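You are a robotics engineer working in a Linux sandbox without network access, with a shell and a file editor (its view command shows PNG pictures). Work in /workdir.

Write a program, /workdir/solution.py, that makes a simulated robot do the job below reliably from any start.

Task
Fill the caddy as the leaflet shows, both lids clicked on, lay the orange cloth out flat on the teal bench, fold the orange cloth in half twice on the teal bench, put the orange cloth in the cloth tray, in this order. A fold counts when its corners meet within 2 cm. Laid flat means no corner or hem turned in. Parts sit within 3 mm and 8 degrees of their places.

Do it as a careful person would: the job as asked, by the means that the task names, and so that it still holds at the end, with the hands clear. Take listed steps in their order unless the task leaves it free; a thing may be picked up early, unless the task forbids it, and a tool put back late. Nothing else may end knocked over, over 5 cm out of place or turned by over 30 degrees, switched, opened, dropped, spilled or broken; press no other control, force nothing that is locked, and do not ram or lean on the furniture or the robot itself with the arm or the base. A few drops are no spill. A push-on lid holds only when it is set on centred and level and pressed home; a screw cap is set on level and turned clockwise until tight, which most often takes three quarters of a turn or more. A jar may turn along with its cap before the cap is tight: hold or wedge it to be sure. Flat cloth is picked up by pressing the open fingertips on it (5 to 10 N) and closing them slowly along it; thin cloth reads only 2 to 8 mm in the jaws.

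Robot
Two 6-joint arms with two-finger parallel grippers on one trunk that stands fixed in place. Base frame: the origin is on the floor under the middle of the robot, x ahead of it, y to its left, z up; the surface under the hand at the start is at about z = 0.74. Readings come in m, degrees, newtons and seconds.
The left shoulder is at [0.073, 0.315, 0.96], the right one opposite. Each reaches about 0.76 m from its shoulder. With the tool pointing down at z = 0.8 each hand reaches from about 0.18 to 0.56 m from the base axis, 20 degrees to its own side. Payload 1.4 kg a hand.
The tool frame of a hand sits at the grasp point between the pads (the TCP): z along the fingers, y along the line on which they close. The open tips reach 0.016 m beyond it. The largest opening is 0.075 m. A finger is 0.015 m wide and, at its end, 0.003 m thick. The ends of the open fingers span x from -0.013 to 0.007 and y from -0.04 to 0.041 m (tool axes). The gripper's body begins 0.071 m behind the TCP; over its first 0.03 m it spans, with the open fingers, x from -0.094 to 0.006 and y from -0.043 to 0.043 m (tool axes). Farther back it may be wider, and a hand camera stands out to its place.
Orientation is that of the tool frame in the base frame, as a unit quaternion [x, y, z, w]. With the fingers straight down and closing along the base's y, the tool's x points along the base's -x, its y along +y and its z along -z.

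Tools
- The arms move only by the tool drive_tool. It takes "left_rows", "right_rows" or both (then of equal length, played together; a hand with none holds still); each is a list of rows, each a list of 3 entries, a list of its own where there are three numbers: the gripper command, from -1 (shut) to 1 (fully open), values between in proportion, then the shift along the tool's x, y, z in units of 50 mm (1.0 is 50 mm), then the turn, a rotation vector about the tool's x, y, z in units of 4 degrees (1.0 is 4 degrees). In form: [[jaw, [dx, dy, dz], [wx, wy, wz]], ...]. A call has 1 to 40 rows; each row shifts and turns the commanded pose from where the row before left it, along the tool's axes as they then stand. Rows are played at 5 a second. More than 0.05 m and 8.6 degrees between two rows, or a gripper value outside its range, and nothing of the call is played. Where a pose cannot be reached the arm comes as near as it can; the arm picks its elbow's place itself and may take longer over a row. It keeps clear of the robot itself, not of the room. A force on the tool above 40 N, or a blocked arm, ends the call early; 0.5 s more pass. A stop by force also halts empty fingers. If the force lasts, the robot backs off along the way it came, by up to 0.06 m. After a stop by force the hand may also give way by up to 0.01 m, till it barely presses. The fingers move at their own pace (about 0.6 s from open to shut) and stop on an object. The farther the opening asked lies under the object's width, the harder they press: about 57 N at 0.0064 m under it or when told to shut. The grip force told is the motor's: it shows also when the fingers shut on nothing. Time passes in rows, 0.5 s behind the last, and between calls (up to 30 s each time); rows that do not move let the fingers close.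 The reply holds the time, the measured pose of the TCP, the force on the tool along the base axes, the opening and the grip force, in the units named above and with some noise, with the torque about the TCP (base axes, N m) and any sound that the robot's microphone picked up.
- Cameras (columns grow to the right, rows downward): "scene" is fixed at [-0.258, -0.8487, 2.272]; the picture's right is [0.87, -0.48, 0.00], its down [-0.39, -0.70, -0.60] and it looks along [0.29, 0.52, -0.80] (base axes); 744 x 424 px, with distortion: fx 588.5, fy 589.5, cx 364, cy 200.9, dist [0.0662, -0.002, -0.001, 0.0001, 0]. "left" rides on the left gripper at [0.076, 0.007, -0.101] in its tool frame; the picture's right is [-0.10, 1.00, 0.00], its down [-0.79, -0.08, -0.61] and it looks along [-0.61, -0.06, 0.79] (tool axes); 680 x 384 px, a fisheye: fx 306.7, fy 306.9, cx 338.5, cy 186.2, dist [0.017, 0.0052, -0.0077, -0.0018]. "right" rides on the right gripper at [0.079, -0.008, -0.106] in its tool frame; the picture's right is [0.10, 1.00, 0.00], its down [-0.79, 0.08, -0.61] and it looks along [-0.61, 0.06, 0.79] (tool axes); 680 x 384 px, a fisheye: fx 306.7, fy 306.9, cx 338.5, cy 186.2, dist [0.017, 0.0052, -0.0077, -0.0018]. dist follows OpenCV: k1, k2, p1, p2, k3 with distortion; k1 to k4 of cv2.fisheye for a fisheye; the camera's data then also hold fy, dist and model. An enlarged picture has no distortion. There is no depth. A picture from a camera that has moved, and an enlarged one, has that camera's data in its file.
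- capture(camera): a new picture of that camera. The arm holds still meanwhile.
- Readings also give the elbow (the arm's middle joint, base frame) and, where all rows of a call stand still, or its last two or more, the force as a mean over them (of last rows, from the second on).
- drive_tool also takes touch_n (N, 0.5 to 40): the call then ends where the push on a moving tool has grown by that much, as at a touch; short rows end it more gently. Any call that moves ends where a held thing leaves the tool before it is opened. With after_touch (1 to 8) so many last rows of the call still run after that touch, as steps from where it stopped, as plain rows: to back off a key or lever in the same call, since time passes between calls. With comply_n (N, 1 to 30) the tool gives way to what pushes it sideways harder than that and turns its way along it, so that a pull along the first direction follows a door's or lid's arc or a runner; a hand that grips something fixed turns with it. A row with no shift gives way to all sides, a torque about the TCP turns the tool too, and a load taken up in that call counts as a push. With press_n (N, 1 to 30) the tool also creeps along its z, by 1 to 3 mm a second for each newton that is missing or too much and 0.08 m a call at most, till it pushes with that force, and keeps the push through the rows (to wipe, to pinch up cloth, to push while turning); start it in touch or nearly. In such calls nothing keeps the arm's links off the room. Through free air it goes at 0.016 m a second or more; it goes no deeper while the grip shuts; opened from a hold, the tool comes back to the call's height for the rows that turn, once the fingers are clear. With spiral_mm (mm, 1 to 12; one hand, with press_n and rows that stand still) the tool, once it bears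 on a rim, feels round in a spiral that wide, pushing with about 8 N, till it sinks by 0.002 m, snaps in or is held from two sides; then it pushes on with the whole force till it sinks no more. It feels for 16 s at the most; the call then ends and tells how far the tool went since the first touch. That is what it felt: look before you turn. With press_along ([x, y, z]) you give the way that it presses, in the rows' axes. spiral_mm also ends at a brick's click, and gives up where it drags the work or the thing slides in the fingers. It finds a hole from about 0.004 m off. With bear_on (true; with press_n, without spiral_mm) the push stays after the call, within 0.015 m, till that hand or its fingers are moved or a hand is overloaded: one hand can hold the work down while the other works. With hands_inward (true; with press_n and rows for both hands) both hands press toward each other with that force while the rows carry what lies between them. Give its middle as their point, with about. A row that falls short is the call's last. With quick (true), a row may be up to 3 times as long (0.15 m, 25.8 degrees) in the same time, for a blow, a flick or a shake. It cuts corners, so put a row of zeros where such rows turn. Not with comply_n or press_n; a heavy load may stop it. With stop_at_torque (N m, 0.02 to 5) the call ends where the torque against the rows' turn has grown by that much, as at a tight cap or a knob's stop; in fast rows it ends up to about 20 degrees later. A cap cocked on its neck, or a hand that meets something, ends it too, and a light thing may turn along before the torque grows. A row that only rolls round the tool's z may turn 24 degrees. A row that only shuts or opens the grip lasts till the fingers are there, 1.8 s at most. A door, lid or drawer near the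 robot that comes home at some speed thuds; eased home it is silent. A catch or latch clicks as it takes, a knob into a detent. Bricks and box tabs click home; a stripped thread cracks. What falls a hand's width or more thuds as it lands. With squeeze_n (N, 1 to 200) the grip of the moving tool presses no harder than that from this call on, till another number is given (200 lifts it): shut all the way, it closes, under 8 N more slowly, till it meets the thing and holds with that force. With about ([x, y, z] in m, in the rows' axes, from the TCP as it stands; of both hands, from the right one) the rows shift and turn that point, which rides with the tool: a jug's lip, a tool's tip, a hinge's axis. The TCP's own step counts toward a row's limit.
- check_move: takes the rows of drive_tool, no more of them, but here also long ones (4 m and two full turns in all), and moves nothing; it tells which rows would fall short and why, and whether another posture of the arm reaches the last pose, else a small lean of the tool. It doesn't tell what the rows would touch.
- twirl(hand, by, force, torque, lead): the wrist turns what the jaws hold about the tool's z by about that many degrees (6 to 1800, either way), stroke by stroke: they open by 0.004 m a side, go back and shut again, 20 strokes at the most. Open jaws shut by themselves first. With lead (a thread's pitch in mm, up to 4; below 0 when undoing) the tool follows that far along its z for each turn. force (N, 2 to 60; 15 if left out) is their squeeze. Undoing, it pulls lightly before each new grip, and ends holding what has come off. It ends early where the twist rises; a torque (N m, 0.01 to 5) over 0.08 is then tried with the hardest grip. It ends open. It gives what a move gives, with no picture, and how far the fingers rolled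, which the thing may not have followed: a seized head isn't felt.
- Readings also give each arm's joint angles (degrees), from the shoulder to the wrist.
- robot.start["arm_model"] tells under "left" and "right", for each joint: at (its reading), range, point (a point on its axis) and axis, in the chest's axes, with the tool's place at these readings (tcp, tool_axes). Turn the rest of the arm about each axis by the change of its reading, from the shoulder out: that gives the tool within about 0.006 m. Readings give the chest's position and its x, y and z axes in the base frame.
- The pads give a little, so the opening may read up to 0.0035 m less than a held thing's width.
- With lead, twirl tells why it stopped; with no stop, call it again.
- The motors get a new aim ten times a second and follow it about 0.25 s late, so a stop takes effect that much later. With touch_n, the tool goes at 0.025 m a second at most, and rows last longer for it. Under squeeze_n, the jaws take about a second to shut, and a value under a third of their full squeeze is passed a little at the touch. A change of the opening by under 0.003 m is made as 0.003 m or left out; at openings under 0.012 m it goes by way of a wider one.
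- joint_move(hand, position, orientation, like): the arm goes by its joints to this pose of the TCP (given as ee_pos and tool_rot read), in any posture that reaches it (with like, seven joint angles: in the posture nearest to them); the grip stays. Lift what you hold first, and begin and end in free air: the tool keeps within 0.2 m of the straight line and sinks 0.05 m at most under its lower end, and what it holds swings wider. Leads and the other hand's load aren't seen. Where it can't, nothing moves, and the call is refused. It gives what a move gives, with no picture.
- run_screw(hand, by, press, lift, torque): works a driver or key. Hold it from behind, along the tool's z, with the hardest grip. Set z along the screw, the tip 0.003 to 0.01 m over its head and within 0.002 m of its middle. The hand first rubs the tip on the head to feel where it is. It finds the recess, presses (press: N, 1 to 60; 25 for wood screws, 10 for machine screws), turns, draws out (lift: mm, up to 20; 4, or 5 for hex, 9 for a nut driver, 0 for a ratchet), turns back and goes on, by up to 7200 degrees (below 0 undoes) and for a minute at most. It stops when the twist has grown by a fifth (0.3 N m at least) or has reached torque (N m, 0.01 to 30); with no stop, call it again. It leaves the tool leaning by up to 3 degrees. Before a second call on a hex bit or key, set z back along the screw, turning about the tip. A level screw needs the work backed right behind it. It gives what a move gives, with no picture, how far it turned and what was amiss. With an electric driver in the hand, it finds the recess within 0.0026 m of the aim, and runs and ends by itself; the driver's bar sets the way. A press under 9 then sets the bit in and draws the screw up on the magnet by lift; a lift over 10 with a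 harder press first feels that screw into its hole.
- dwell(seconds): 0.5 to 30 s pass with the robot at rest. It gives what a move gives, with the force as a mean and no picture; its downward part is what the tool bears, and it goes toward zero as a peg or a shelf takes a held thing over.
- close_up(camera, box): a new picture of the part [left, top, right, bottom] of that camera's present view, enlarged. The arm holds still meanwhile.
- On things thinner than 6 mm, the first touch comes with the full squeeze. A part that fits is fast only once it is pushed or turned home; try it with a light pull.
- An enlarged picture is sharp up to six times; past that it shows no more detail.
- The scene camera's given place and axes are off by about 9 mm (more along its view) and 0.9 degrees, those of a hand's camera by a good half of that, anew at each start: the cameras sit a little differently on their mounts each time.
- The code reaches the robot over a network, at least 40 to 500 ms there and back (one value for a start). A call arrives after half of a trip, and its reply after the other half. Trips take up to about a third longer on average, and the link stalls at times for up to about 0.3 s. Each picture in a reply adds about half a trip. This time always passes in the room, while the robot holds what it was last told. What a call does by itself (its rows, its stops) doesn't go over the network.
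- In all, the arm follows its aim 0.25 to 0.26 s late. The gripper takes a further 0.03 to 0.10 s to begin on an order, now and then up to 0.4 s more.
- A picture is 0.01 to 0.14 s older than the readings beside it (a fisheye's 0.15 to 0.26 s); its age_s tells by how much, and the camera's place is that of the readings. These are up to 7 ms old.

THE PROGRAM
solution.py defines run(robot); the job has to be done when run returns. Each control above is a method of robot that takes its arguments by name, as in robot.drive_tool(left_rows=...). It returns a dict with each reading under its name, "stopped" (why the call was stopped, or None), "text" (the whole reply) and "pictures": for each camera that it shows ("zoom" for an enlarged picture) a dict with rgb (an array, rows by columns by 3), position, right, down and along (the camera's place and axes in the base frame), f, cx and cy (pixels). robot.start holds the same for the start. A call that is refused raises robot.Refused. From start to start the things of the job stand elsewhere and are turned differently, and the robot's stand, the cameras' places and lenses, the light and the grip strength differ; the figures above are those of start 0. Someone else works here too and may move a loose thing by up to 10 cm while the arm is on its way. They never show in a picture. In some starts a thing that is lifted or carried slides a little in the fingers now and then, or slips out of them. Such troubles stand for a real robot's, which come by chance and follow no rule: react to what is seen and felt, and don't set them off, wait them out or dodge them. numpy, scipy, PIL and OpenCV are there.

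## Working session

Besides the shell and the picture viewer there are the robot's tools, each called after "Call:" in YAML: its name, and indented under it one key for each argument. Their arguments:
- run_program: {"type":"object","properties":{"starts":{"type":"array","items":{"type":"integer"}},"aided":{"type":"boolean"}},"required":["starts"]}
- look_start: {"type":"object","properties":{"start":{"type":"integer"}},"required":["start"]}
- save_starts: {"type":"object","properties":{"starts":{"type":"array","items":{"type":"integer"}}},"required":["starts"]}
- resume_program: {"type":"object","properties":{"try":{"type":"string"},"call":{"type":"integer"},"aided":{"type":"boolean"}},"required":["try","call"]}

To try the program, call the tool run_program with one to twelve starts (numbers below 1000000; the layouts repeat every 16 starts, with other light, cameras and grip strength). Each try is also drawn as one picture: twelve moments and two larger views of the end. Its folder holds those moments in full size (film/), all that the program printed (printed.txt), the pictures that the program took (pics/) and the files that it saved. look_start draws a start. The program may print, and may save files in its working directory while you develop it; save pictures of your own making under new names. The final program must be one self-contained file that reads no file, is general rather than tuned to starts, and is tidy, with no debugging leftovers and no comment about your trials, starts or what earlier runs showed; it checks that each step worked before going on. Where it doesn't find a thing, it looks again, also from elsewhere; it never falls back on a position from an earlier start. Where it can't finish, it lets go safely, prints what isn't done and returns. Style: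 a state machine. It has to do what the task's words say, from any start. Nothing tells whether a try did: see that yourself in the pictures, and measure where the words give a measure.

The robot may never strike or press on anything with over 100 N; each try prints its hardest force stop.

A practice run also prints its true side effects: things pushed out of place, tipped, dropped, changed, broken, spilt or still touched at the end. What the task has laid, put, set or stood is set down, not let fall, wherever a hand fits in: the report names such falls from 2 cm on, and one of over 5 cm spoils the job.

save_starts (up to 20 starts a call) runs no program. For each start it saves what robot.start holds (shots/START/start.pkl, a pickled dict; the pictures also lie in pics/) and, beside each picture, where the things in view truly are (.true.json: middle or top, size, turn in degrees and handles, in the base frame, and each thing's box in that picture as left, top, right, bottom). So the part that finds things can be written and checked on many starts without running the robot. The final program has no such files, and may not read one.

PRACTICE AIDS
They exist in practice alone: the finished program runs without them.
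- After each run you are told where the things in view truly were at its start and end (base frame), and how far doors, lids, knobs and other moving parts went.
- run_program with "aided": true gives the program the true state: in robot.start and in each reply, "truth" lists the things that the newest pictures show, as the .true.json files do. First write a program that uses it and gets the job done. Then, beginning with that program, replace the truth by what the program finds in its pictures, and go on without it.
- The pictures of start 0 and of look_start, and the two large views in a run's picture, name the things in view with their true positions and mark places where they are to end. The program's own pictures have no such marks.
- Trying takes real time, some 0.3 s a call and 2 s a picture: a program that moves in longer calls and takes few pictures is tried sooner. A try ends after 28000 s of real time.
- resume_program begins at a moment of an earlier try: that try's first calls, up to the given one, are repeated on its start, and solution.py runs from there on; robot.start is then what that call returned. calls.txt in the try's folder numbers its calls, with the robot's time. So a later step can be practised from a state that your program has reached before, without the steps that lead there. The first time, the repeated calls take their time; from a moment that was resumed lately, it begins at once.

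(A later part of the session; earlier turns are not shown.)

```bash
cd /workdir/src; cat p2_picture.py p3_survey.py
```

```text
# ------------------------------------------------------------------ pictures

HUES = {"red": (-12, 14), "orange": (17, 39), "yellow": (42, 68), "green": (100, 150),
        "teal": (155, 194), "blue": (200, 235)}
Outline = namedtuple("Outline", "points tangents inward")
Edges = namedtuple("Edges", "points misses slopes tried")


class Picture:
    """A picture with its lens and the pose of its camera."""

    def __init__(self, data):
        self.rgb = data["rgb"]
        self.pose = Pose(np.array(data["position"], float),
                         squared_up(np.array([data["right"], data["down"], data["along"]]).T))
        self.focal = np.array([data["f"], data.get("fy", data["f"])])
        self.centre = np.array([data["cx"], data["cy"]])
        self.fisheye = data.get("model") == "fisheye"
        self.dist = np.array(data.get("dist", np.zeros(4)), float)
        self.size = np.array(self.rgb.shape[1::-1])
        self.zoom = self.focal[0] / 307
        smooth = cv2.GaussianBlur(self.rgb.astype(np.float32) / 255, (0, 0), 0.7)
        self.hue, self.saturation, self.value = cv2.split(cv2.cvtColor(smooth, cv2.COLOR_RGB2HSV))
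        light = (self.rgb.astype(np.float32) / 255) ** 2.2
        self.light = cv2.GaussianBlur(light, (0, 0), 0.7) * (100 / np.percentile(light[::4, ::4, 1], 70))
        self.clear = np.zeros(self.rgb.shape[:2], np.uint8)
        self.clear[2:-2, 2:-2] = 1
        if self.fisheye:
            rows, columns = np.indices(self.clear.shape)
            self.clear[np.hypot(columns - self.centre[0], rows - self.centre[1]) > 1.06 * self.focal[0]] = 0

    def _bend(self, square):
        k = self.dist
        square = np.minimum(square, 2.1)
        return 1 + square * (k[0] + square * (k[1] + square * (k[2] + square * k[3])))

    def project(self, points):
        local = to_local(self.pose, points)
        flat, depth = local[..., :2], local[..., 2:]
        if self.fisheye:
            off = norm(flat)[..., None] + 1e-12
            angle = np.arctan2(off, depth)
            return flat / off * angle * self._bend(angle ** 2) * self.focal + self.centre
        return flat / np.maximum(depth, 1e-3) * self.focal + self.centre

    def rays(self, pixels):
        flat = (np.asarray(pixels, float) - self.centre) / self.focal
        if not self.fisheye:
            return unit(np.concatenate([flat, np.ones_like(flat[..., :1])], -1)) @ self.pose.R.T
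        angle = off = norm(flat)[..., None] + 1e-12
        for _ in range(5):
            angle = off / self._bend(angle ** 2)
        return np.concatenate([flat / off * np.sin(angle), np.cos(angle)], -1) @ self.pose.R.T

    def on_plane(self, pixels, z):
        rays = self.rays(pixels)
        return self.pose.p + rays * (z - self.pose.p[2]) / np.minimum(rays[..., 2:], -1e-3)

    def colour(self, name):
        """The mask of one colour."""
        if name == "dark":
            return (self.value < 0.42) & (self.saturation < 0.33)
        if name == "pale":
            return (self.value > 0.4) & (self.saturation < 0.25)
        low, high = HUES[name]
        floor = {"teal": 0.28, "orange": 0.55, "yellow": 0.5, "red": 0.45}.get(name, 0.38)
        return ((self.hue - low) % 360 < high - low) & (self.saturation > floor) & (self.value > 0.12)

    def mix(self, *weights):
        """A weighted sum of the channels, in linear light scaled to the picture's middle brightness."""
        return self.light @ np.float32(weights)

    @staticmethod
    def read(image, pixels, outside=0.0):
        """An image's values at an array of pixels."""
        pixels = np.asarray(pixels, np.float32)
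        grid = pixels if pixels.ndim == 3 else pixels.reshape(-1, 1, 2)
        values = cv2.remap(image.astype(np.float32), grid, None, cv2.INTER_LINEAR,
                           borderMode=cv2.BORDER_CONSTANT, borderValue=[outside] * 3)
        return values.reshape(pixels.shape[:-1] + image.shape[2:])

    def shape(self, points):
        """The mask of the convex body that these points span."""
        mask = np.zeros_like(self.clear)
        points = points[to_local(self.pose, points)[:, 2] > (-0.02 if self.fisheye else 0.005)]
        if len(points) > 2:
            pixels = np.rint(self.project(points).clip(-20000, 20000)).astype(np.int32)
            cv2.fillConvexPoly(mask, cv2.convexHull(pixels), 1)
        return mask

    def hide(self, points):
        self.clear[self.shape(points) > 0] = 0

    def edges(self, image, outline, reach, floor):
        """Find where an image rises on the way out across an outline; any change counts in a colour image."""
        points, tangents, inward = outline
        at = self.project(points)
        along = unit(self.project(points + tangents * 1e-4) - at)
        out = along[:, ::-1] * [1, -1]
        out *= -np.sign(((self.project(points + inward * 1e-4) - at) * out).sum(1))[:, None]
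        seen = np.all([self.read(self.clear, at + out * side) > 0.99 for side in (-2, 2)], 0) if len(at) else []
        if not np.any(seen):
            return Edges(np.zeros((0, 3)), np.zeros(0), np.zeros((0, 3)), 0)
        points, at, along, out = points[seen], at[seen], along[seen], out[seen]
        steps = np.arange(-reach - 3, reach + 3.01, 0.5)
        lines = at[:, None] + out[:, None] * steps[:, None]
        profile = sum(self.read(image, lines + along[:, None] * side) for side in (-1.5, 0, 1.5)) / 3
        rise = gaussian_filter1d(profile, 1.4, axis=1, order=1) * 2
        rise = (norm(rise) if rise.ndim == 3 else rise) * (self.read(self.clear, lines) > 0.99)
        peaks = (rise >= np.roll(rise, 1, 1)) & (rise >= np.roll(rise, -1, 1)) & (np.abs(steps) <= reach)
        best = (rise * peaks * np.exp(-0.5 * (steps / reach) ** 2)).argmax(1).clip(1, len(steps) - 2)
        rows = np.arange(len(at))
        before, peak, after = (rise[rows, best + k] for k in (-1, 0, 1))
        found = peaks[rows, best] & (peak > floor) & (before != 0) & (after != 0)
        offset = steps[best] + 0.25 * (before - after) / np.minimum(before - 2 * peak + after, -1e-9)
        slopes = np.stack([((self.project(points + axis * 1e-5) - at) * out).sum(1) for axis in np.eye(3)], 1) / 1e-5
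        return Edges(points[found], -offset[found], slopes[found], len(at))


def joined(outlines):
    return Outline(*map(np.vstack, zip(*outlines)))


def placed(pose, outline):
    return Outline(to_world(pose, outline.points), outline.tangents @ pose.R.T, outline.inward @ pose.R.T)


def segment(a, b, inward, spacing, spare=0.002):
    length = norm(b - a)
    parts = np.linspace(spare, length - spare, max(int(length / spacing), 2))[:, None] / length
    return Outline(a + (b - a) * parts, np.tile(unit(b - a), (len(parts), 1)), np.tile(inward, (len(parts), 1)))


def circle(centre, radius, count=32):
    angles = np.arange(count) * 2 * np.pi / count
    out = np.column_stack([np.cos(angles), np.sin(angles), np.zeros(count)])
    return Outline(centre + radius * out, np.cross(UP, out), -out)


def block(low, high, count=2):
    """A lattice of points that fills a box."""
    return np.array(list(itertools.product(*np.linspace(low, high, count).T)))


def finger_points(opening, margin=0.0):
    """Points on each of the two fingers, in tool axes: slices of nine from the tip to the root."""
    slices = ((TIP + margin, -0.007, 0.003), (-0.012, -0.026, 0.008), (-0.03, -0.039, 0.015), (-0.05, -0.06, 0.024),
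              (-0.071, -0.094, 0.026))
    points = np.vstack([np.unique(block([back - margin, -margin, z], [0.006 + margin, thick + margin, z], 3), axis=0)
                        for z, back, thick in slices]) + [0, opening / 2, 0]
    return points, points * [1, -1, 1]


def hand_points(opening):
    """Points on the fingers, and points on the gripper's body and camera, in tool axes."""
    fingers = np.vstack([np.vstack([points, (points[:-9] + points[9:]) / 2]) for points in finger_points(opening)])
    body = block([-0.094, -0.055, -0.13], [0.006, 0.055, -0.071], 5)
    shell = (np.abs(body - body.mean(0)) > np.ptp(body, axis=0) * 0.49).any(1)
    return fingers, np.vstack([body[shell], block([0.05, -0.025, -0.135], [0.098, 0.025, -0.097], 3)])


def robust_step(misses, slopes, offset, information, scale, noise):
    """The change of parameters that best cancels the misses, given a prior; and the information after it."""
    step = np.zeros(len(offset))
    for widen in (4, 2, 1, 1, 1):
        weights = 1 / (1 + ((misses + slopes @ step) / (scale * widen)) ** 2) ** 2 / noise ** 2
        total = slopes.T @ (weights[:, None] * slopes) + information
        step = -np.linalg.solve(total, slopes.T @ (weights * misses) + information @ offset)
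    return step, total


class Plan:
    """A grid over the bench, on which pictures are seen from above."""

    def __init__(self, low, high, cell):
        self.low, self.cell = np.array(low), cell
        self.xy = np.stack(np.meshgrid(*(np.arange(a, b, cell) for a, b in zip(low, high)), indexing="ij"), -1)

    def pixels(self, picture, z):
        return picture.project(np.dstack([self.xy, np.full(self.xy.shape[:2], z)]))

    def view(self, picture, image, z):
        return picture.read(image * picture.clear, self.pixels(picture, z))

    def index(self, points):
        return (np.asarray(points)[..., :2] - self.low) / self.cell

    def place(self, index):
        return self.low + np.asarray(index) * self.cell


# ---------------------------------------------------- calibration and fixtures

Fixture = namedtuple("Fixture", "index half height colour contrast holes")
HOLES = {"dispenser": (0.004, 0.0638, 0.02275), "tube": (0.004, 0.0159, 0.01375),
         "dropper": (0.004, -0.024, 0.01575), "blower": (0.004, -0.0679, 0.01775)}
FIXTURES = {"caddy": Fixture(38, (0.037, 0.105), 0.026, "dark", (-0.3, 1.0, 0.0), list(HOLES.values())),
            "tray": Fixture(41, (0.1168, 0.1168), 0.023, "blue", (0.0, 1.0, -0.28), [])}
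ARM_MEAN = vec(np.zeros(12), np.radians([3.0, -0.4]), np.zeros(5))
ARM_SPREAD = vec([0.005] * 3, np.radians([0.3] * 3), np.radians([0.4, 0.4, 0.9, 2.6, 1.4, 1.2, 3.5, 0.4]),
                 [0.007, 0.004, 0.003], np.radians([0.3, 0.3]))
PICTURE_SPREAD = vec([0.0006] * 3, np.radians([0.15] * 3))
FIXTURE_SPREAD = vec(0.02, 0.02, 0.2)
REACHES = (9, 7, 5, 4, 3, 2, 1.5, 1.5)
SURPRISE = 50
BENCH = Plan((0.1, -0.75), (0.9, 0.9), 0.004)


def box_outline(fixture, eye):
    """The silhouette of a fixture, in its own axes, as seen from a point."""
    corners = [vec(a * fixture.half[0], b * fixture.half[1], 0) for a, b in ((1, 1), (-1, 1), (-1, -1), (1, -1))]
    outward = [towards(angle) for angle in (90, 180, 270, 0)]
    facing = [(eye - corner) @ out > 0 for corner, out in zip(corners, outward)]
    top, spare, parts = UP * fixture.height, 0.003 if fixture.holes else 0.015, []
    for i, corner in enumerate(corners):
        lift, inward = (0, UP) if facing[i] else (top, -outward[i])
        parts.append(segment(corner + lift, corners[(i + 1) % 4] + lift, inward, 0.005, spare))
        if fixture.holes and facing[i] != facing[i - 1]:
            parts.append(segment(corner, corner + top, -outward[i - 1 if facing[i] else i], 0.005))
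    return joined(parts)


def finger_outline():
    """The silhouette of the open fingers from the hand's camera, in tool axes."""
    pad = OPEN / 2
    corners = np.array([(-0.038, pad, -0.0297), (-0.0072, pad, TIP), (0.006, pad, TIP), (0.006, 0.0404, TIP),
                        (0.006, 0.0452, -0.012), (0.006, 0.0567, -0.0397)])
    inward = np.array([(1, 0, 0), (0, 0, -1), (0, 0, -1), (0, -1, 0), (0, -1, 0)], float)
    return joined([segment(a * mirror, b * mirror, way * mirror, 0.0015, 0.001)
                   for mirror in ([1, 1, 1], [1, -1, 1]) for a, b, way in zip(corners, corners[1:], inward)])


class Survey:
    """Joint estimate of how the arms and their cameras truly sit and of where caddy and tray stand.

    For each arm the state holds the camera's shift and turn on its mount and the errors of the joints;
    for each fixture it holds x, y and yaw.
    """

    def __init__(self, arms):
        self.first = {arm: 19 * i for i, arm in enumerate(arms)}
        self.state = vec(ARM_MEAN, ARM_MEAN, np.zeros(6))
        self.spread = np.diag(vec(ARM_SPREAD, ARM_SPREAD, FIXTURE_SPREAD, FIXTURE_SPREAD) ** 2)
        self.known = set()
        self._share()

    def pose_of(self, name, state=None):
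        x, y, yaw = (self.state if state is None else state)[FIXTURES[name].index:][:3]
        return Pose(vec(x, y, BENCH_Z), turn(UP * yaw))

    def loosen(self, name, share):
        """Allow for a fixture having been nudged."""
        part = slice(FIXTURES[name].index, FIXTURES[name].index + 3)
        self.spread[part, part] += np.diag((FIXTURE_SPREAD * share) ** 2)

    def _aim(self, picture, state):
        """Give a picture the poses of its tool and its camera; the last six values are its own error."""
        arm, own = picture.arm, state[self.first[picture.arm]:][:19]
        tool = arm.true_pose(picture.q, own[6:])
        picture.tool = Pose(tool.p + state[-6:-3], turn(state[-3:]) @ tool.R)
        picture.pose = Pose(to_world(picture.tool, picture.mount.p + own[:3]),
                            picture.tool.R @ turn(own[3:6]) @ picture.mount.R)

    def adopt(self, picture, arm):
        """Pose a fresh picture by the calibration and mask the gripper in it."""
        read = arm.chain.forward(arm.q)
        picture.arm, picture.q = arm, arm.q
        picture.mount = Pose(to_local(read, picture.pose.p), read.R.T @ picture.pose.R)
        self._aim(picture, vec(self.state, np.zeros(6)))
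        picture.unmasked, picture.opening = picture.clear, arm.width
        self._mask(picture)
        return picture

    def _mask(self, picture):
        picture.clear = picture.unmasked.copy()
        doubt = np.sqrt(np.diag(self.spread)[self.first[picture.arm]:][:3].mean())
        for points in finger_points(picture.opening, 0.001 + doubt):
            for part in (points[:18], points[9:]):
                picture.hide(to_world(picture.tool, part))
        picture.hide(to_world(picture.tool, block([-0.1, -0.06, -0.13], [0.007, 0.06, -0.062 + doubt], 6)))

    def _slopes(self, picture, edges, name, state):
        """How the edges' misses depend on the state."""
        arm, first, g = picture.arm, self.first[picture.arm], edges.slopes
        slopes = np.zeros((len(g), len(state)))
        swivel = np.cross(edges.points - picture.pose.p, g)
        slopes[:, first:first + 6] = -np.hstack([g @ picture.tool.R, swivel @ picture.tool.R])
        if name is not None:
            twist = -np.hstack([g, np.cross(edges.points - picture.tool.p, g)])
            slopes[:, first + 6:first + 19] = twist @ arm.error_jacobian(picture.q)
            slopes[:, -6:] = twist
            index = FIXTURES[name].index
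            slopes[:, index:index + 2] = g[:, :2]
            slopes[:, index + 2] = np.cross(edges.points - self.pose_of(name, state).p, g)[:, 2]
        return slopes

    def _prior(self):
        return vec(self.state, np.zeros(6)), block_diag(np.linalg.inv(self.spread), np.diag(PICTURE_SPREAD ** -2))

    def _accept(self, picture, state, information):
        self.state, self.spread = state[:-6], np.linalg.inv(information)[:-6, :-6]
        self._aim(picture, state)
        self._share()

    def _share(self):
        for arm, first in self.first.items():
            arm.errors = self.state[first + 6:first + 19]

    def observe_fingers(self, picture):
        """Refine a camera's place on its mount by the open fingers. False if they were not made out."""
        mean, information = self._prior()
        state, green, picture.clear = mean.copy(), picture.mix(0, 1, 0), picture.unmasked
        for reach in (40, 25, 15, 9, 5, 3, 2, 1.5):
            self._aim(picture, state)
            edges = picture.edges(green, placed(picture.tool, finger_outline()), reach, 3)
            slopes = self._slopes(picture, edges, None, state)
            step, total = robust_step(edges.misses, slopes, state - mean, information, reach / 3, 0.4 * reach)
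            state += step
        found = np.sum(np.abs(edges.misses + slopes @ step) < 0.6) > 0.75 * len(finger_outline().points)
        self._accept(picture, *((state, total) if found else (mean, information)))
        self._mask(picture)
        return found

    def match(self, picture, name):
        """Where a fixture's footprint matches a picture best, as x, y and yaw."""
        fixture = FIXTURES[name]
        inside = picture.colour(fixture.colour).astype(np.float32)
        body, teal = (BENCH.view(picture, image, BENCH_Z + fixture.height / 2)
                      for image in (inside, picture.colour("teal")))
        size = int((np.hypot(*fixture.half) + 0.04) / BENCH.cell)
        grid = np.moveaxis(np.indices((2 * size + 1,) * 2) - size, 0, -1) * BENCH.cell
        best = (-np.inf, None)
        for yaw in np.radians(np.arange(-90, 90, 3) if fixture.holes else np.arange(-45, 45, 3)):
            beyond = (np.abs(grid @ turn(UP * yaw)[:2, :2]) - fixture.half).max(-1)
            core, rim = np.float32(beyond < 0), np.float32((beyond > 0.004) & (beyond < 0.03))
            core, rim = core / core.sum(), rim / rim.sum()
            score = (cv2.filter2D(body, -1, core - rim, borderType=cv2.BORDER_CONSTANT)
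                     + cv2.filter2D(teal, -1, 0.7 * rim - core, borderType=cv2.BORDER_CONSTANT))
            cell = np.unravel_index(score.argmax(), score.shape)
            if score[cell] > best[0]:
                best = score[cell], vec(BENCH.place(cell), yaw)
        return best[1] if best[0] > 0.6 else None

    def _fit(self, picture, name, mean, information, start, reaches):
        """Fit the state to a fixture's edges; gives the share of the edges that agree, state and information."""
        fixture, state = FIXTURES[name], start.copy()
        contrast, green = picture.mix(*fixture.contrast), picture.mix(0, 1, 0)
        for reach in reaches:
            self._aim(picture, state)
            pose = self.pose_of(name, state)
            outline = box_outline(fixture, to_local(pose, picture.pose.p))
            found = [picture.edges(contrast, placed(pose, outline), reach * picture.zoom, 1.5)]
            if fixture.holes and reach < 6:
                rims = joined([circle(vec(x, y, fixture.height), radius) for x, y, radius in fixture.holes])
                found.append(picture.edges(green, placed(pose, rims), reach * picture.zoom, 1.0))
            misses = np.hstack([edges.misses for edges in found]) / picture.zoom
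            slopes = np.vstack([self._slopes(picture, edges, name, state) for edges in found]) / picture.zoom
            step, total = robust_step(misses, slopes, state - mean, information, reach / 3, 0.25 * reach)
            state += step
        agree = np.sum(np.abs(misses + slopes @ step) < 0.6)
        if (state - mean) @ information @ (state - mean) > SURPRISE:
            agree = 0
        return agree / max(sum(edges.tried for edges in found), 110), state, total

    def observe(self, picture, name, search=True):
        """Refine the state by a fixture that a picture shows. False if it was not made out."""
        before, fits = (picture.tool, picture.pose), []
        if name in self.known:
            mean, information = self._prior()
            fits.append(self._fit(picture, name, mean, information, mean, REACHES))
            picture.tool, picture.pose = before
        place = self.match(picture, name) if search and not (fits and fits[0][0] > 0.8) else None
        if place is not None:
            period = 2 * np.pi if FIXTURES[name].holes else np.pi / 2
            for yaw in np.arange(place[2], place[2] + period - 0.1, np.pi):
                yaw += period * np.round((self.state[FIXTURES[name].index + 2] - yaw) / period)
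                fits.append(self._refit(picture, name, vec(place[:2], yaw)))
            picture.tool, picture.pose = before
        share, state, information = max(fits, key=lambda fit: fit[0], default=(0, None, None))
        if share < (0.65 if name in self.known else 0.8):
            return False
        self._accept(picture, state, information)
        self.known.add(name)
        return True

    def _refit(self, picture, name, place):
        """Fit from a place found anew: as the calibration's error if that explains it, else as a move."""
        part = slice(FIXTURES[name].index, FIXTURES[name].index + 3)
        mean, information = self._prior()
        free_mean, free = mean.copy(), self.spread.copy()
        free_mean[part], free[part, :], free[:, part] = place, 0, 0
        free[part, part] = np.diag(FIXTURE_SPREAD ** 2)
        free_information = information.copy()
        free_information[:-6, :-6] = np.linalg.inv(free)
        _, state, total = moved = self._fit(picture, name, free_mean, free_information, free_mean, REACHES)
        if name not in self.known:
            return moved
        state = state - np.linalg.solve(total - free_information + information,
                                        information @ (state - mean) - free_information @ (state - free_mean))
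        if (state - mean) @ information @ (state - mean) > SURPRISE:
            return moved
        return self._fit(picture, name, mean, information, state, REACHES[2:])
```

```bash
cd /workdir/src; cat p4_hands.py p7_cloth.py
```

```text
# ------------------------------------------------------------ looking and going

CRUISE = 0.95
ARM_GAP = 0.012
VIEWS = ((0, 0, 0, 0.36), (-50, 10, 15, 0.30), (45, 25, -15, 0.33), (-20, 35, 0, 0.40), (25, -8, 20, 0.30),
         (-75, 0, -15, 0.33), (70, 5, 10, 0.32))
YAW_STEPS, LEAN_STEPS = (grid.ravel() for grid in np.meshgrid(np.arange(-120.0, 121, 6), np.arange(-60.0, 81, 4)))
Post = namedtuple("Post", "foot radius height")


class Hands(Motion):
    """Motion that is guided by the hand cameras."""

    def __init__(self, robot):
        super().__init__(robot)
        self.survey = Survey(self.arms.values())
        self.left, self.right = self.arms["left"], self.arms["right"]
        self.own = {self.left: "caddy", self.right: "tray"}
        self.posts = {}

    def look(self, arm, box=None, fixtures=(), search=False):
        """A posed picture; the named fixtures in it refine the calibration."""
        picture = self.survey.adopt(self.picture(arm.name, box), arm)
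        picture.shows = [name for name in fixtures if self.survey.observe(picture, name, search)]
        return picture

    @staticmethod
    def viewing(arm, target, rot, distance, down=17.0, aside=0.0):
        """The tool's pose from which a target shows at these angles from the fingers' direction."""
        sight = unit(vec(-np.tan(np.radians(down)), np.tan(np.radians(aside)), 1))
        return Pose(target - rot @ (sight * distance + arm.mount.p), rot)

    @staticmethod
    def bearing(arm, point):
        return heading(point - arm.chain.base)

    def gaps(self, points, ignore=()):
        """How far points are from the caddy, the leaflet and walls beyond it, the tray's rim and the standing parts."""
        x, y, z = np.moveaxis(to_local(self.survey.pose_of("caddy"), points), -1, 0)
        caddy, tray = FIXTURES["caddy"], FIXTURES["tray"]
        across = np.abs(to_local(self.survey.pose_of("tray"), points)[..., :2]).max(-1)
        gaps = {"caddy": np.maximum.reduce([np.abs(x) - caddy.half[0], np.abs(y) - caddy.half[1], z - caddy.height]),
                "leaflet": np.maximum.reduce([0.05 + 0.6 * z - 0.8 * x, -0.16 - y, z - 0.26]),
                "walls": np.minimum(0.29 - x, 0.37 - y),
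                "tray": np.maximum(np.abs(across - tray.half[0] + 0.003) - 0.003, z - tray.height)}
        for name, (foot, radius, height) in self.posts.items():
            gaps[name] = np.maximum(norm(points[..., :2] - foot[:2]) - radius, points[..., 2] - foot[2] - height)
        return np.minimum.reduce([gap for name, gap in gaps.items() if name not in ignore])

    def clearance(self, arm, poses, opening, ignore=()):
        """How far a hand keeps from all things at each of several poses; only the fingers may touch the bench."""
        fingers, body = (carried(poses, points) for points in hand_points(opening))
        forearm = self.gaps(arm.balls(poses)[..., 5:, :]) - BALL_RADII[5:]
        return np.concatenate([self.gaps(fingers, ignore), self.gaps(body), body[..., 2] - BENCH_Z, forearm], -1).min(-1)

    def stances(self, wishes, opening, sag=0.0, gap=ARM_GAP):
        """The stances nearest to the wished ones that are in reach and clear of all things and of each other."""
        options = []
        for arm, (tip, yaw, lean) in wishes.items():
            yaws, leans = yaw + YAW_STEPS, lean + LEAN_STEPS
            poses, costs = tipped(tip, yaws, leans), np.hypot(YAW_STEPS, 1.3 * LEAN_STEPS) + 30 * (leans < -0.5)
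            good = np.flatnonzero(arm.comfortable(poses, sag) & (leans > -15))
            clear = self.clearance(arm, picked(poses, good), opening)
            if np.all(clear < 0):
                raise Trouble(f"the {arm.name} hand finds no room at {np.round(tip, 3)}")
            costs[good] = np.hypot(costs[good], 8000 * np.maximum(0.012 - clear, 0))
            good = good[clear >= 0]
            options.append((costs[good] ** 2, yaws[good], leans[good], arm.balls(picked(poses, good))))
        choice = self._pair(*options, gap) if len(options) > 1 else [options[0][0].argmin()]
        return {arm: Stance(wishes[arm].tip, yaws[i], leans[i])
                for arm, (_, yaws, leans, _), i in zip(wishes, options, choice)}

    @staticmethod
    def _pair(first, second, gap):
        """The cheapest pair of two arms' options in which they keep clear of each other."""
        order = np.argsort(first[0][:, None] + second[0], axis=None)
        for start in range(0, min(len(order), 100000), 2000):
            i, j = np.divmod(order[start:start + 2000], len(second[0]))
            clear = np.flatnonzero(apart(first[3][i], second[3][j]) > gap)
            if len(clear):
                return i[clear[0]], j[clear[0]]
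        raise Trouble("the hands would meet")

    def _course(self, ways, gap):
        """Joint readings along lists of wished stances, and the index of the wish that each is on its way to."""
        knots = {arm: np.array([vec(*stance) for stance in (arm.stance, *way)]) for arm, way in ways.items()}
        for way in knots.values():
            way[:, 3] = np.unwrap(way[:, 3], period=360)
        lengths = np.max([norm(np.diff(way, axis=0) * [1, 1, 1, 0.002, 0.002]) for way in knots.values()], 0)
        paths, legs, last = {arm: [] for arm in ways}, [], {arm: way[0] for arm, way in knots.items()}
        for i, length in enumerate(lengths):
            for part in np.linspace(0, 1, int(length / 0.04) + 2)[1:]:
                wishes = {arm: way[i] + (way[i + 1] - way[i]) * part for arm, way in knots.items()}
                stay = 0.0 if (i, part) == (len(lengths) - 1, 1) else 0.3
                wishes = {arm: Stance(wish[:3], *(wish + (last[arm] - wish) * stay)[3:]) for arm, wish in wishes.items()}
                for arm, stance in self.stances(wishes, max(arm.jaw for arm in ways), gap=gap).items():
                    last[arm] = vec(*stance)
                    paths[arm].append(arm.solve(tipped(*stance)))
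                legs.append(i)
        return paths, legs

    def sweep(self, ways, step=0.015, **options):
        """Take the fingertips through lists of wished stances, with more room if the robot finds the arms too near."""
        for gap in ARM_GAP + np.array([0.0, 0.015, 0.03]):
            paths, legs = self._course(ways, gap)
            if self.through(paths, step, **options):
                return
            if self.reply["stopped"]:
                break
            leg = legs[np.argmin(sum(norm(path - arm.q) for arm, path in paths.items()))]
            ways, step = {arm: way[leg:] for arm, way in ways.items()}, step * 0.7
        raise Trouble(f"a move was stopped: {self.reply['stopped'] or 'out of reach'}")

    def raised(self, arm, pose, height):
        """A reachable pose at least this high, over or else behind the given one."""
        lifted = shifted(pose, UP * max(height - pose.p[2], 0))
        yaw = self.bearing(arm, pose.p)
        for back, lean in itertools.product((0, 0.03, 0.06, 0.1, 0.15), (0, 8, 16, 25)):
            goal = Pose(lifted.p - towards(yaw) * back, turn(towards(yaw - 90) * np.radians(lean)) @ pose.R)
            if arm.reaches(goal):
                return goal
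        raise Trouble(f"the {arm.name} hand has no room above {np.round(pose.p, 3)}")

    def swing(self, goals, step, detour=True, **options):
        """Turn each joint evenly, both arms together or one first, so that they keep clear of each other."""
        ways = {arm: np.linspace(arm.q, arm.joints_for(goals[arm]) if arm in goals else arm.q, 11) for arm in self.own}
        left, right = (arm.balls(stacked([arm.true_pose(q, arm.errors) for q in way])) for arm, way in ways.items())
        gaps, even = apart(left[:, None], right), np.arange(11)
        early, late = np.minimum(np.arange(21), 10), np.maximum(np.arange(21) - 10, 0)
        timing = max(((even, even), (early, late), (late, early)), key=lambda t: min(gaps[t][1:-1].min(), 2 * ARM_GAP))
        if detour and gaps[timing].min() < min(gaps[0, 0], ARM_GAP) - 0.008:
            homes = {arm: self.home(arm) for arm in self.own}
            return self.swing(homes, step, False) and self.swing(goals, step, False, **options)
        return self.through({arm: ways[arm][steps[1:]] for arm, steps in zip(ways, timing) if arm in goals}, step,
                            **options)

    def travel(self, goals, height=CRUISE, **options):
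        """Go up, across and down to the goals."""
        overs = {arm: self.raised(arm, goal, height) for arm, goal in goals.items()}
        low = any(goal.p[2] < height for goal in goals.values())
        for pace in (0.025, 0.015, 0.01):
            ups = {arm: self.raised(arm, arm.pose, height) for arm in goals if arm.pose.p[2] < height - 0.02}
            if ((not ups or self.straight(ups, pace)) and self.swing(overs, 1.6 * pace, **({} if low else options))
                    and (not low or self.straight(goals, pace, **options))):
                return
            if self.reply["stopped"]:
                break
        raise Trouble(f"a move was stopped: {self.reply['stopped'] or 'out of reach'}")

    @staticmethod
    def home(arm):
        """A pose on the hand's own side, high over the bench's front edge."""
        yaw = np.sign(arm.chain.base[1]) * 25
        return Pose(vec(arm.chain.base[:2], 1.0) + towards(yaw) * 0.24, pointing(yaw))

    def park(self, *arms):
        self.travel({arm: self.home(arm) for arm in arms}, jaws=OPEN)

    def find_fixtures(self):
        """Look about until each hand has seen its own fingers and, roughly, the fixture on its side."""
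        blind, places = set(self.own), {}
        for aside, out, yaw in ((0, 0.22, 0), (0.1, 0.22, 25), (-0.1, 0.22, -25), (0, 0.3, 0), (0.1, 0.27, -40),
                                (-0.1, 0.27, 40), (0, 0.18, 50), (0, 0.18, -50)):
            arms = [arm for arm in self.own if arm in blind or arm not in places]
            if not arms:
                break
            self.travel({arm: Pose(vec(arm.chain.base[:2] + [out, aside], 1.0), pointing(yaw, 8)) for arm in arms},
                        jaws=OPEN, rest=1)
            for arm in arms:
                picture = self.look(arm)
                if arm in blind and self.survey.observe_fingers(picture):
                    blind.remove(arm)
                place = self.survey.match(picture, self.own[arm])
                if place is not None:
                    places[arm] = vec(place[:2], BENCH_Z)
        if len(places) < len(self.own):
            raise Trouble("the caddy or the tray was not found")
        return places

    def fixture_view(self, arm, target, swing, lean, roll, distance):
        tray, yaw = self.own[arm] == "tray", self.bearing(arm, target) + swing * np.sign(arm.chain.base[1])
        for more, farther, down in itertools.product((0, 10, 20), (0, 0.04, -0.03), (19, 25)):
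            rot = turn(towards(yaw) * np.radians(roll)) @ pointing(yaw, lean + more)
            goal = self.viewing(arm, target, rot, distance + farther + 0.04 * tray, down + 6 * tray)
            if goal.p[2] > 0.9 and arm.comfortable(goal):
                return goal
        return None

    def calibrate(self):
        """Look at the fixtures from many sides, which tells how the arms truly stand."""
        places, seen = self.find_fixtures(), dict.fromkeys(self.own, 0)
        for view in VIEWS * 2:
            goals = {arm: self.fixture_view(arm, places[arm], *view) for arm in self.own if seen[arm] < 6}
            goals = {arm: goal for arm, goal in goals.items() if goal is not None}
            if goals:
                self.travel(goals, 0.9, rest=1)
            for arm in goals:
                if self.look(arm, fixtures=[self.own[arm]], search=True).shows:
                    places[arm] = self.survey.pose_of(self.own[arm]).p
                    seen[arm] += 1
        if min(seen.values()) < 3:
            raise Trouble("the caddy or the tray was not seen clearly")
        for arm, other in ((self.left, self.right), (self.right, self.left)):
            self.park(other)
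            self.look_across(arm, self.own[other])
        self.park(self.right)

    def look_across(self, arm, name):
        """Look at the other hand's fixture, which ties the two arms' calibrations together."""
        target, side = self.survey.pose_of(name).p, np.sign(arm.chain.base[1])
        for spot in ((0.33, 0.02 * side), (0.42, 0.08 * side), (0.25, 0.0)):
            yaw = heading(target - vec(spot, 0))
            goal = Pose(vec(spot, 1.02), pointing(yaw, 25))
            if arm.comfortable(goal):
                self.travel({arm: goal}, rest=1)
                if self.look(arm, fixtures=[name], search=True).shows:
                    return


# --------------------------------------------------------------------- cloth

CLOTH = 0.305
ZONE = Plan((0.13, -0.65), (0.8, 0.5), 0.002)
SKEW = 40.0
LONG_LAY = ((0.347, 0.31), (0.317, 0.28), (0.062, 0.045), (0.027, 0.033), (0.0, 0.025))
SHORT_LAY = ((0.24, 0.175), (0.21, 0.14), (0.15, 0.115), (0.035, 0.025), (0.0, 0.012))


def on_bench(xy):
    xy = np.asarray(xy)[..., :2]
    return np.concatenate([xy, np.full_like(xy[..., :1], BENCH_Z)], -1)


class Shape:
    """The cloth's outline from above. Its tips and sides count from the near left corner and the near side."""

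    def __init__(self, outline):
        self.outline = on_bench(outline)
        self.area = cv2.contourArea(np.float32(outline))
        quads = on_bench(list(itertools.combinations(cv2.convexHull(np.float32(outline))[:, 0].astype(float), 4)))
        tips = quads[cross(quads[:, 2] - quads[:, 0], quads[:, 3] - quads[:, 1])[:, 2].argmax()]
        self.tips = np.roll(tips, -np.argmin((tips + np.roll(tips, -1, 0))[:, 0]), 0)
        self.flaws, lines = np.zeros(4), []
        for i, (a, b) in enumerate(zip(self.tips, np.roll(self.tips, -1, 0))):
            length, out = norm(b - a), cross(unit(b - a), UP)
            part, bulge = (self.outline - a) @ (b - a) / length ** 2, (self.outline - a) @ out
            near = (np.abs(part - 0.5) < 0.45) & (bulge > -0.04)
            middle = near & (np.abs(part - 0.5) < 0.33)
            if middle.sum() < 5:
                raise Trouble("the cloth's outline is not clear")
            self.flaws[i] = 0.4 * abs(length - CLOTH) + 0.3 * max(bulge[near].max(), 0) + np.abs(bulge[near]).mean()
            slope, offset = np.polyfit(part[middle], bulge[middle], 1)
            lines.append((a + out * offset, b - a + out * slope))
        self.corners = np.array([a + u * cross(b - a, v)[2] / cross(u, v)[2]
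                                 for (a, u), (b, v) in zip(lines, lines[-1:] + lines)])
        self.middles = (self.corners + np.roll(self.corners, -1, 0)) / 2
        self.lengths = norm(self.corners - np.roll(self.corners, -1, 0))
        self.centre = self.corners.mean(0)
        self.spans = ((self.outline - self.centre) @ unit(self.corners - self.centre).T).max(0)

    def within(self, tip, depth):
        """A point that far inside a tip."""
        return tip + unit(self.outline[norm(self.outline - tip) < 0.04].mean(0) - tip) * depth


class Cloth:
    """Spreads, folds and stows the cloth."""

    def __init__(self, hands):
        self.hands = hands
        self.both = hands.left, hands.right

    @property
    def tray(self):
        return self.hands.survey.pose_of("tray")

    @property
    def site(self):
        """The middle of the free stretch of bench between tray and caddy."""
        return vec(np.clip(self.tray.p[0] + 0.01, 0.39, 0.43), self.tray.p[1] + 0.305, BENCH_Z)

    def _viewpoint(self, arm, target, alone):
        side = np.sign(arm.chain.base[1])
        for lean, distance, yaw in itertools.product((5, 10, 15, 20, 25, 30, 40), (0.44, 0.40), (55, 70, 40, 20, 0)):
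            goal = self.hands.viewing(arm, target, pointing(-side * yaw, lean), distance, down=24)
            if arm.comfortable(goal) and (alone or np.all((arm.balls(goal)[:, 1] - target[1]) * side > BALL_RADII)):
                return goal
        raise Trouble("there is no view of the cloth")

    def see(self, target, arms=None):
        """The cloth's shape, from pictures with the fingers open and shut."""
        hands, arms = self.hands, arms or self.both
        hands.travel({arm: self._viewpoint(arm, target, len(arms) == 1) for arm in arms}, 0.88, jaws=OPEN, rest=1)
        pictures = [hands.look(arm) for arm in arms]
        hands.grip(arms, 0.0)
        pictures += [hands.look(arm) for arm in arms]
        orange, teal, blue = (np.max([ZONE.view(picture, picture.colour(name), BENCH_Z + 0.002)
                                      for picture in pictures], 0) > 0.5 for name in ("orange", "teal", "blue"))
        outlines = cv2.findContours(np.uint8(orange & ~teal & ~blue), cv2.RETR_EXTERNAL, cv2.CHAIN_APPROX_NONE)[0]
        outline = max(outlines, key=cv2.contourArea, default=None)
        if outline is None or cv2.contourArea(outline) * ZONE.cell ** 2 < 0.05 * CLOTH ** 2:
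            raise Trouble("the cloth was not found")
        return Shape(ZONE.place(outline[:, 0, ::-1]))

    def pinch(self, spots, opening, force=6, dips={}):
        """Press the open fingertips on the cloth at (point, yaw) and close them along it."""
        hands = self.hands
        stances = hands.stances({arm: Stance(point + UP * 0.001, yaw, 0) for arm, (point, yaw) in spots.items()},
                                opening, sag=0.03)
        overs = hands.stances({arm: stance._replace(tip=stance.tip + UP * 0.08) for arm, stance in stances.items()},
                              opening)
        hands.travel({arm: tipped(*stance) for arm, stance in overs.items()}, 0.86, jaws=opening)
        goals = {}
        for arm, stance in stances.items():
            level, roll = tipped(*stance), turn(cross(UP, dips.get(arm, UP)))
            goals[arm] = Pose(stance.tip + roll @ (level.p - stance.tip), roll @ level.R)
        hovers = {arm: shifted(goal, UP * 0.012) for arm, goal in goals.items()}
        hands.straight(hovers, 0.012, rest=1)
        hands.settle(hovers, 0.0015, 2)
        hands.straight(goals, 0.004)
        loose = list(spots)
        for _ in range(6):
            if loose:
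                hands.push({arm: -force * UP for arm in loose})
            if hands.grip(spots, 0.0, int(max(arm.jaw for arm in spots) / 0.005) + 1) and hands.grip(spots, 0.0, 2):
                break
            loose = [arm for arm in spots if arm.name in (hands.reply["stopped"] or "")]
        self.check_hold(spots)

    @staticmethod
    def check_hold(arms):
        if any(not 0.0008 < arm.width < 0.02 for arm in arms):
            raise Trouble("the cloth is not in the fingers")

    def release(self, arms, opening=0.04):
        self.hands.grip(arms, opening, 4)
        self.hands.sweep({arm: [arm.stance._replace(tip=arm.stance.tip + UP * 0.07)] for arm in arms})

    def line(self):
        """The middle, the heading and the length of the line from the right fingertips to the left."""
        left, right = (arm.stance.tip for arm in self.both)
        return (left + right) / 2, heading(left - right), norm(left - right)

    def swing(self, stops, length, step=0.015):
        """Carry the line between the hands through stops: (its middle, its heading, the two hands' yaws)."""
        self.hands.sweep({arm: [Stance(middle + towards(way) * length * side, yaws[i], 0) for middle, way, yaws in stops]
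                          for i, (arm, side) in enumerate(zip(self.both, (0.5, -0.5)))}, step, rest=1)
        self.check_hold(self.both)

    def hoist(self, top, way, yaws, length):
        """Lift the cloth off the bench, then turn it in the air."""
        middle, first, _ = self.line()
        held, spin = np.array([arm.stance.yaw for arm in self.both]), np.degrees(wrapped(np.radians(way - first)))
        aloft = vec((middle + top)[:2] / 2, top[2] - 0.25 * (top[2] - BENCH_Z))
        self.swing([(middle + UP * 0.05, first, held), (aloft, first, held)]
                   + [(top, first + spin * part, held + (yaws - held) * part) for part in (1 / 3, 2 / 3, 1)], length, 0.02)

    def spread(self, shape, side, profile=LONG_LAY, step=0.015):
        """Take up one side by its corners, stretch it, and lay the cloth down by dragging it over the bench."""
        ends = shape.tips[[side, (side + 1) % 4]][::-1 if side == 2 else 1]
        spin = np.degrees(wrapped(np.radians(90 - heading(ends[0] - ends[1]))))
        self.pinch({arm: (shape.within(end, 0.018), yaw - spin / 2)
                    for arm, end, yaw in zip(self.both, ends, (-45, 45))}, 0.05)
        yaws = np.clip([arm.stance.yaw + spin for arm in self.both], -100, 100)
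        top, easy, length = self.site + UP * 0.32, np.array([-30.0, 30.0]), self.line()[2]
        self.hoist(top, 90, easy, length)
        while length < CLOTH - 0.028 and length - self.line()[2] < 0.01:
            length = min(length + 0.024, CLOTH - 0.028)
            self.swing([(top, 90, easy)], length, 0.02)
        way = towards(0 if side == 2 else 180)
        end = self.site + way * 0.137
        self.swing([(end - way * min(back, 0.3 if side == 2 else 1) + UP * height, 90, easy if height > 0.1 else yaws)
                    for back, height in profile], self.line()[2], step)
        self.release(self.both)

    def fold(self, ends, flips, opening, crease, way, profile=SHORT_LAY, stretch=0.003, force=6, dip=0):
        """Take the cloth up by the two ends of its middle line and lay it down, dragging this crease along way."""
        first, last = heading(ends[0] - ends[1]), way + (90 if np.cos(np.radians(way)) > 0 else -90)
        self.pinch({arm: (end, first + flip) for arm, end, flip in zip(self.both, ends, flips)}, opening, force,
                   {self.both[0]: towards(first) * np.radians(dip)})
        stops = [(crease - towards(way) * back + UP * height, last, last + np.array(flips)) for back, height in profile]
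        length = self.line()[2] + stretch
        self.hoist(*stops[0], length)
        self.swing(stops[1:], length, 0.012)
        self.release(self.both)

    @staticmethod
    def middle_line(shape, side, depth):
        """Points within the middles of a side and its opposite; the one for the left hand first."""
        ends = shape.middles[[side, (side + 2) % 4]]
        ends = ends[np.argsort(-ends[:, 1])]
        return ends + unit(ends[::-1] - ends) * np.reshape(depth, (-1, 1))

    def fold_once(self, shape, **options):
        """The packet is laid askew, so that the two hands can take its short middle line side by side."""
        centre = vec(max(self.tray.p[0] - 0.005, 0.42), np.clip(0, self.site[1], self.site[1] + 0.045), BENCH_Z)
        self.fold(self.middle_line(shape, 1, 0.015), (0, 0), 0.05, centre + towards(SKEW - 90) * CLOTH / 4, SKEW - 90,
                  **options)
        return centre

    def fold_twice(self, shape, opening=0.06, depths=(0.022, 0.016), flips=(-180, 0), **options):
        side = int(np.argmax(shape.lengths[:2] + shape.lengths[2:]))
        centre = vec(max(self.tray.p[0] - 0.06, 0.37), np.clip(0, self.site[1] - 0.07, self.site[1] + 0.06), BENCH_Z)
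        self.fold(self.middle_line(shape, side, depths), flips, opening, centre + towards(180) * CLOTH / 4, 180,
                  **options)
        return centre
```

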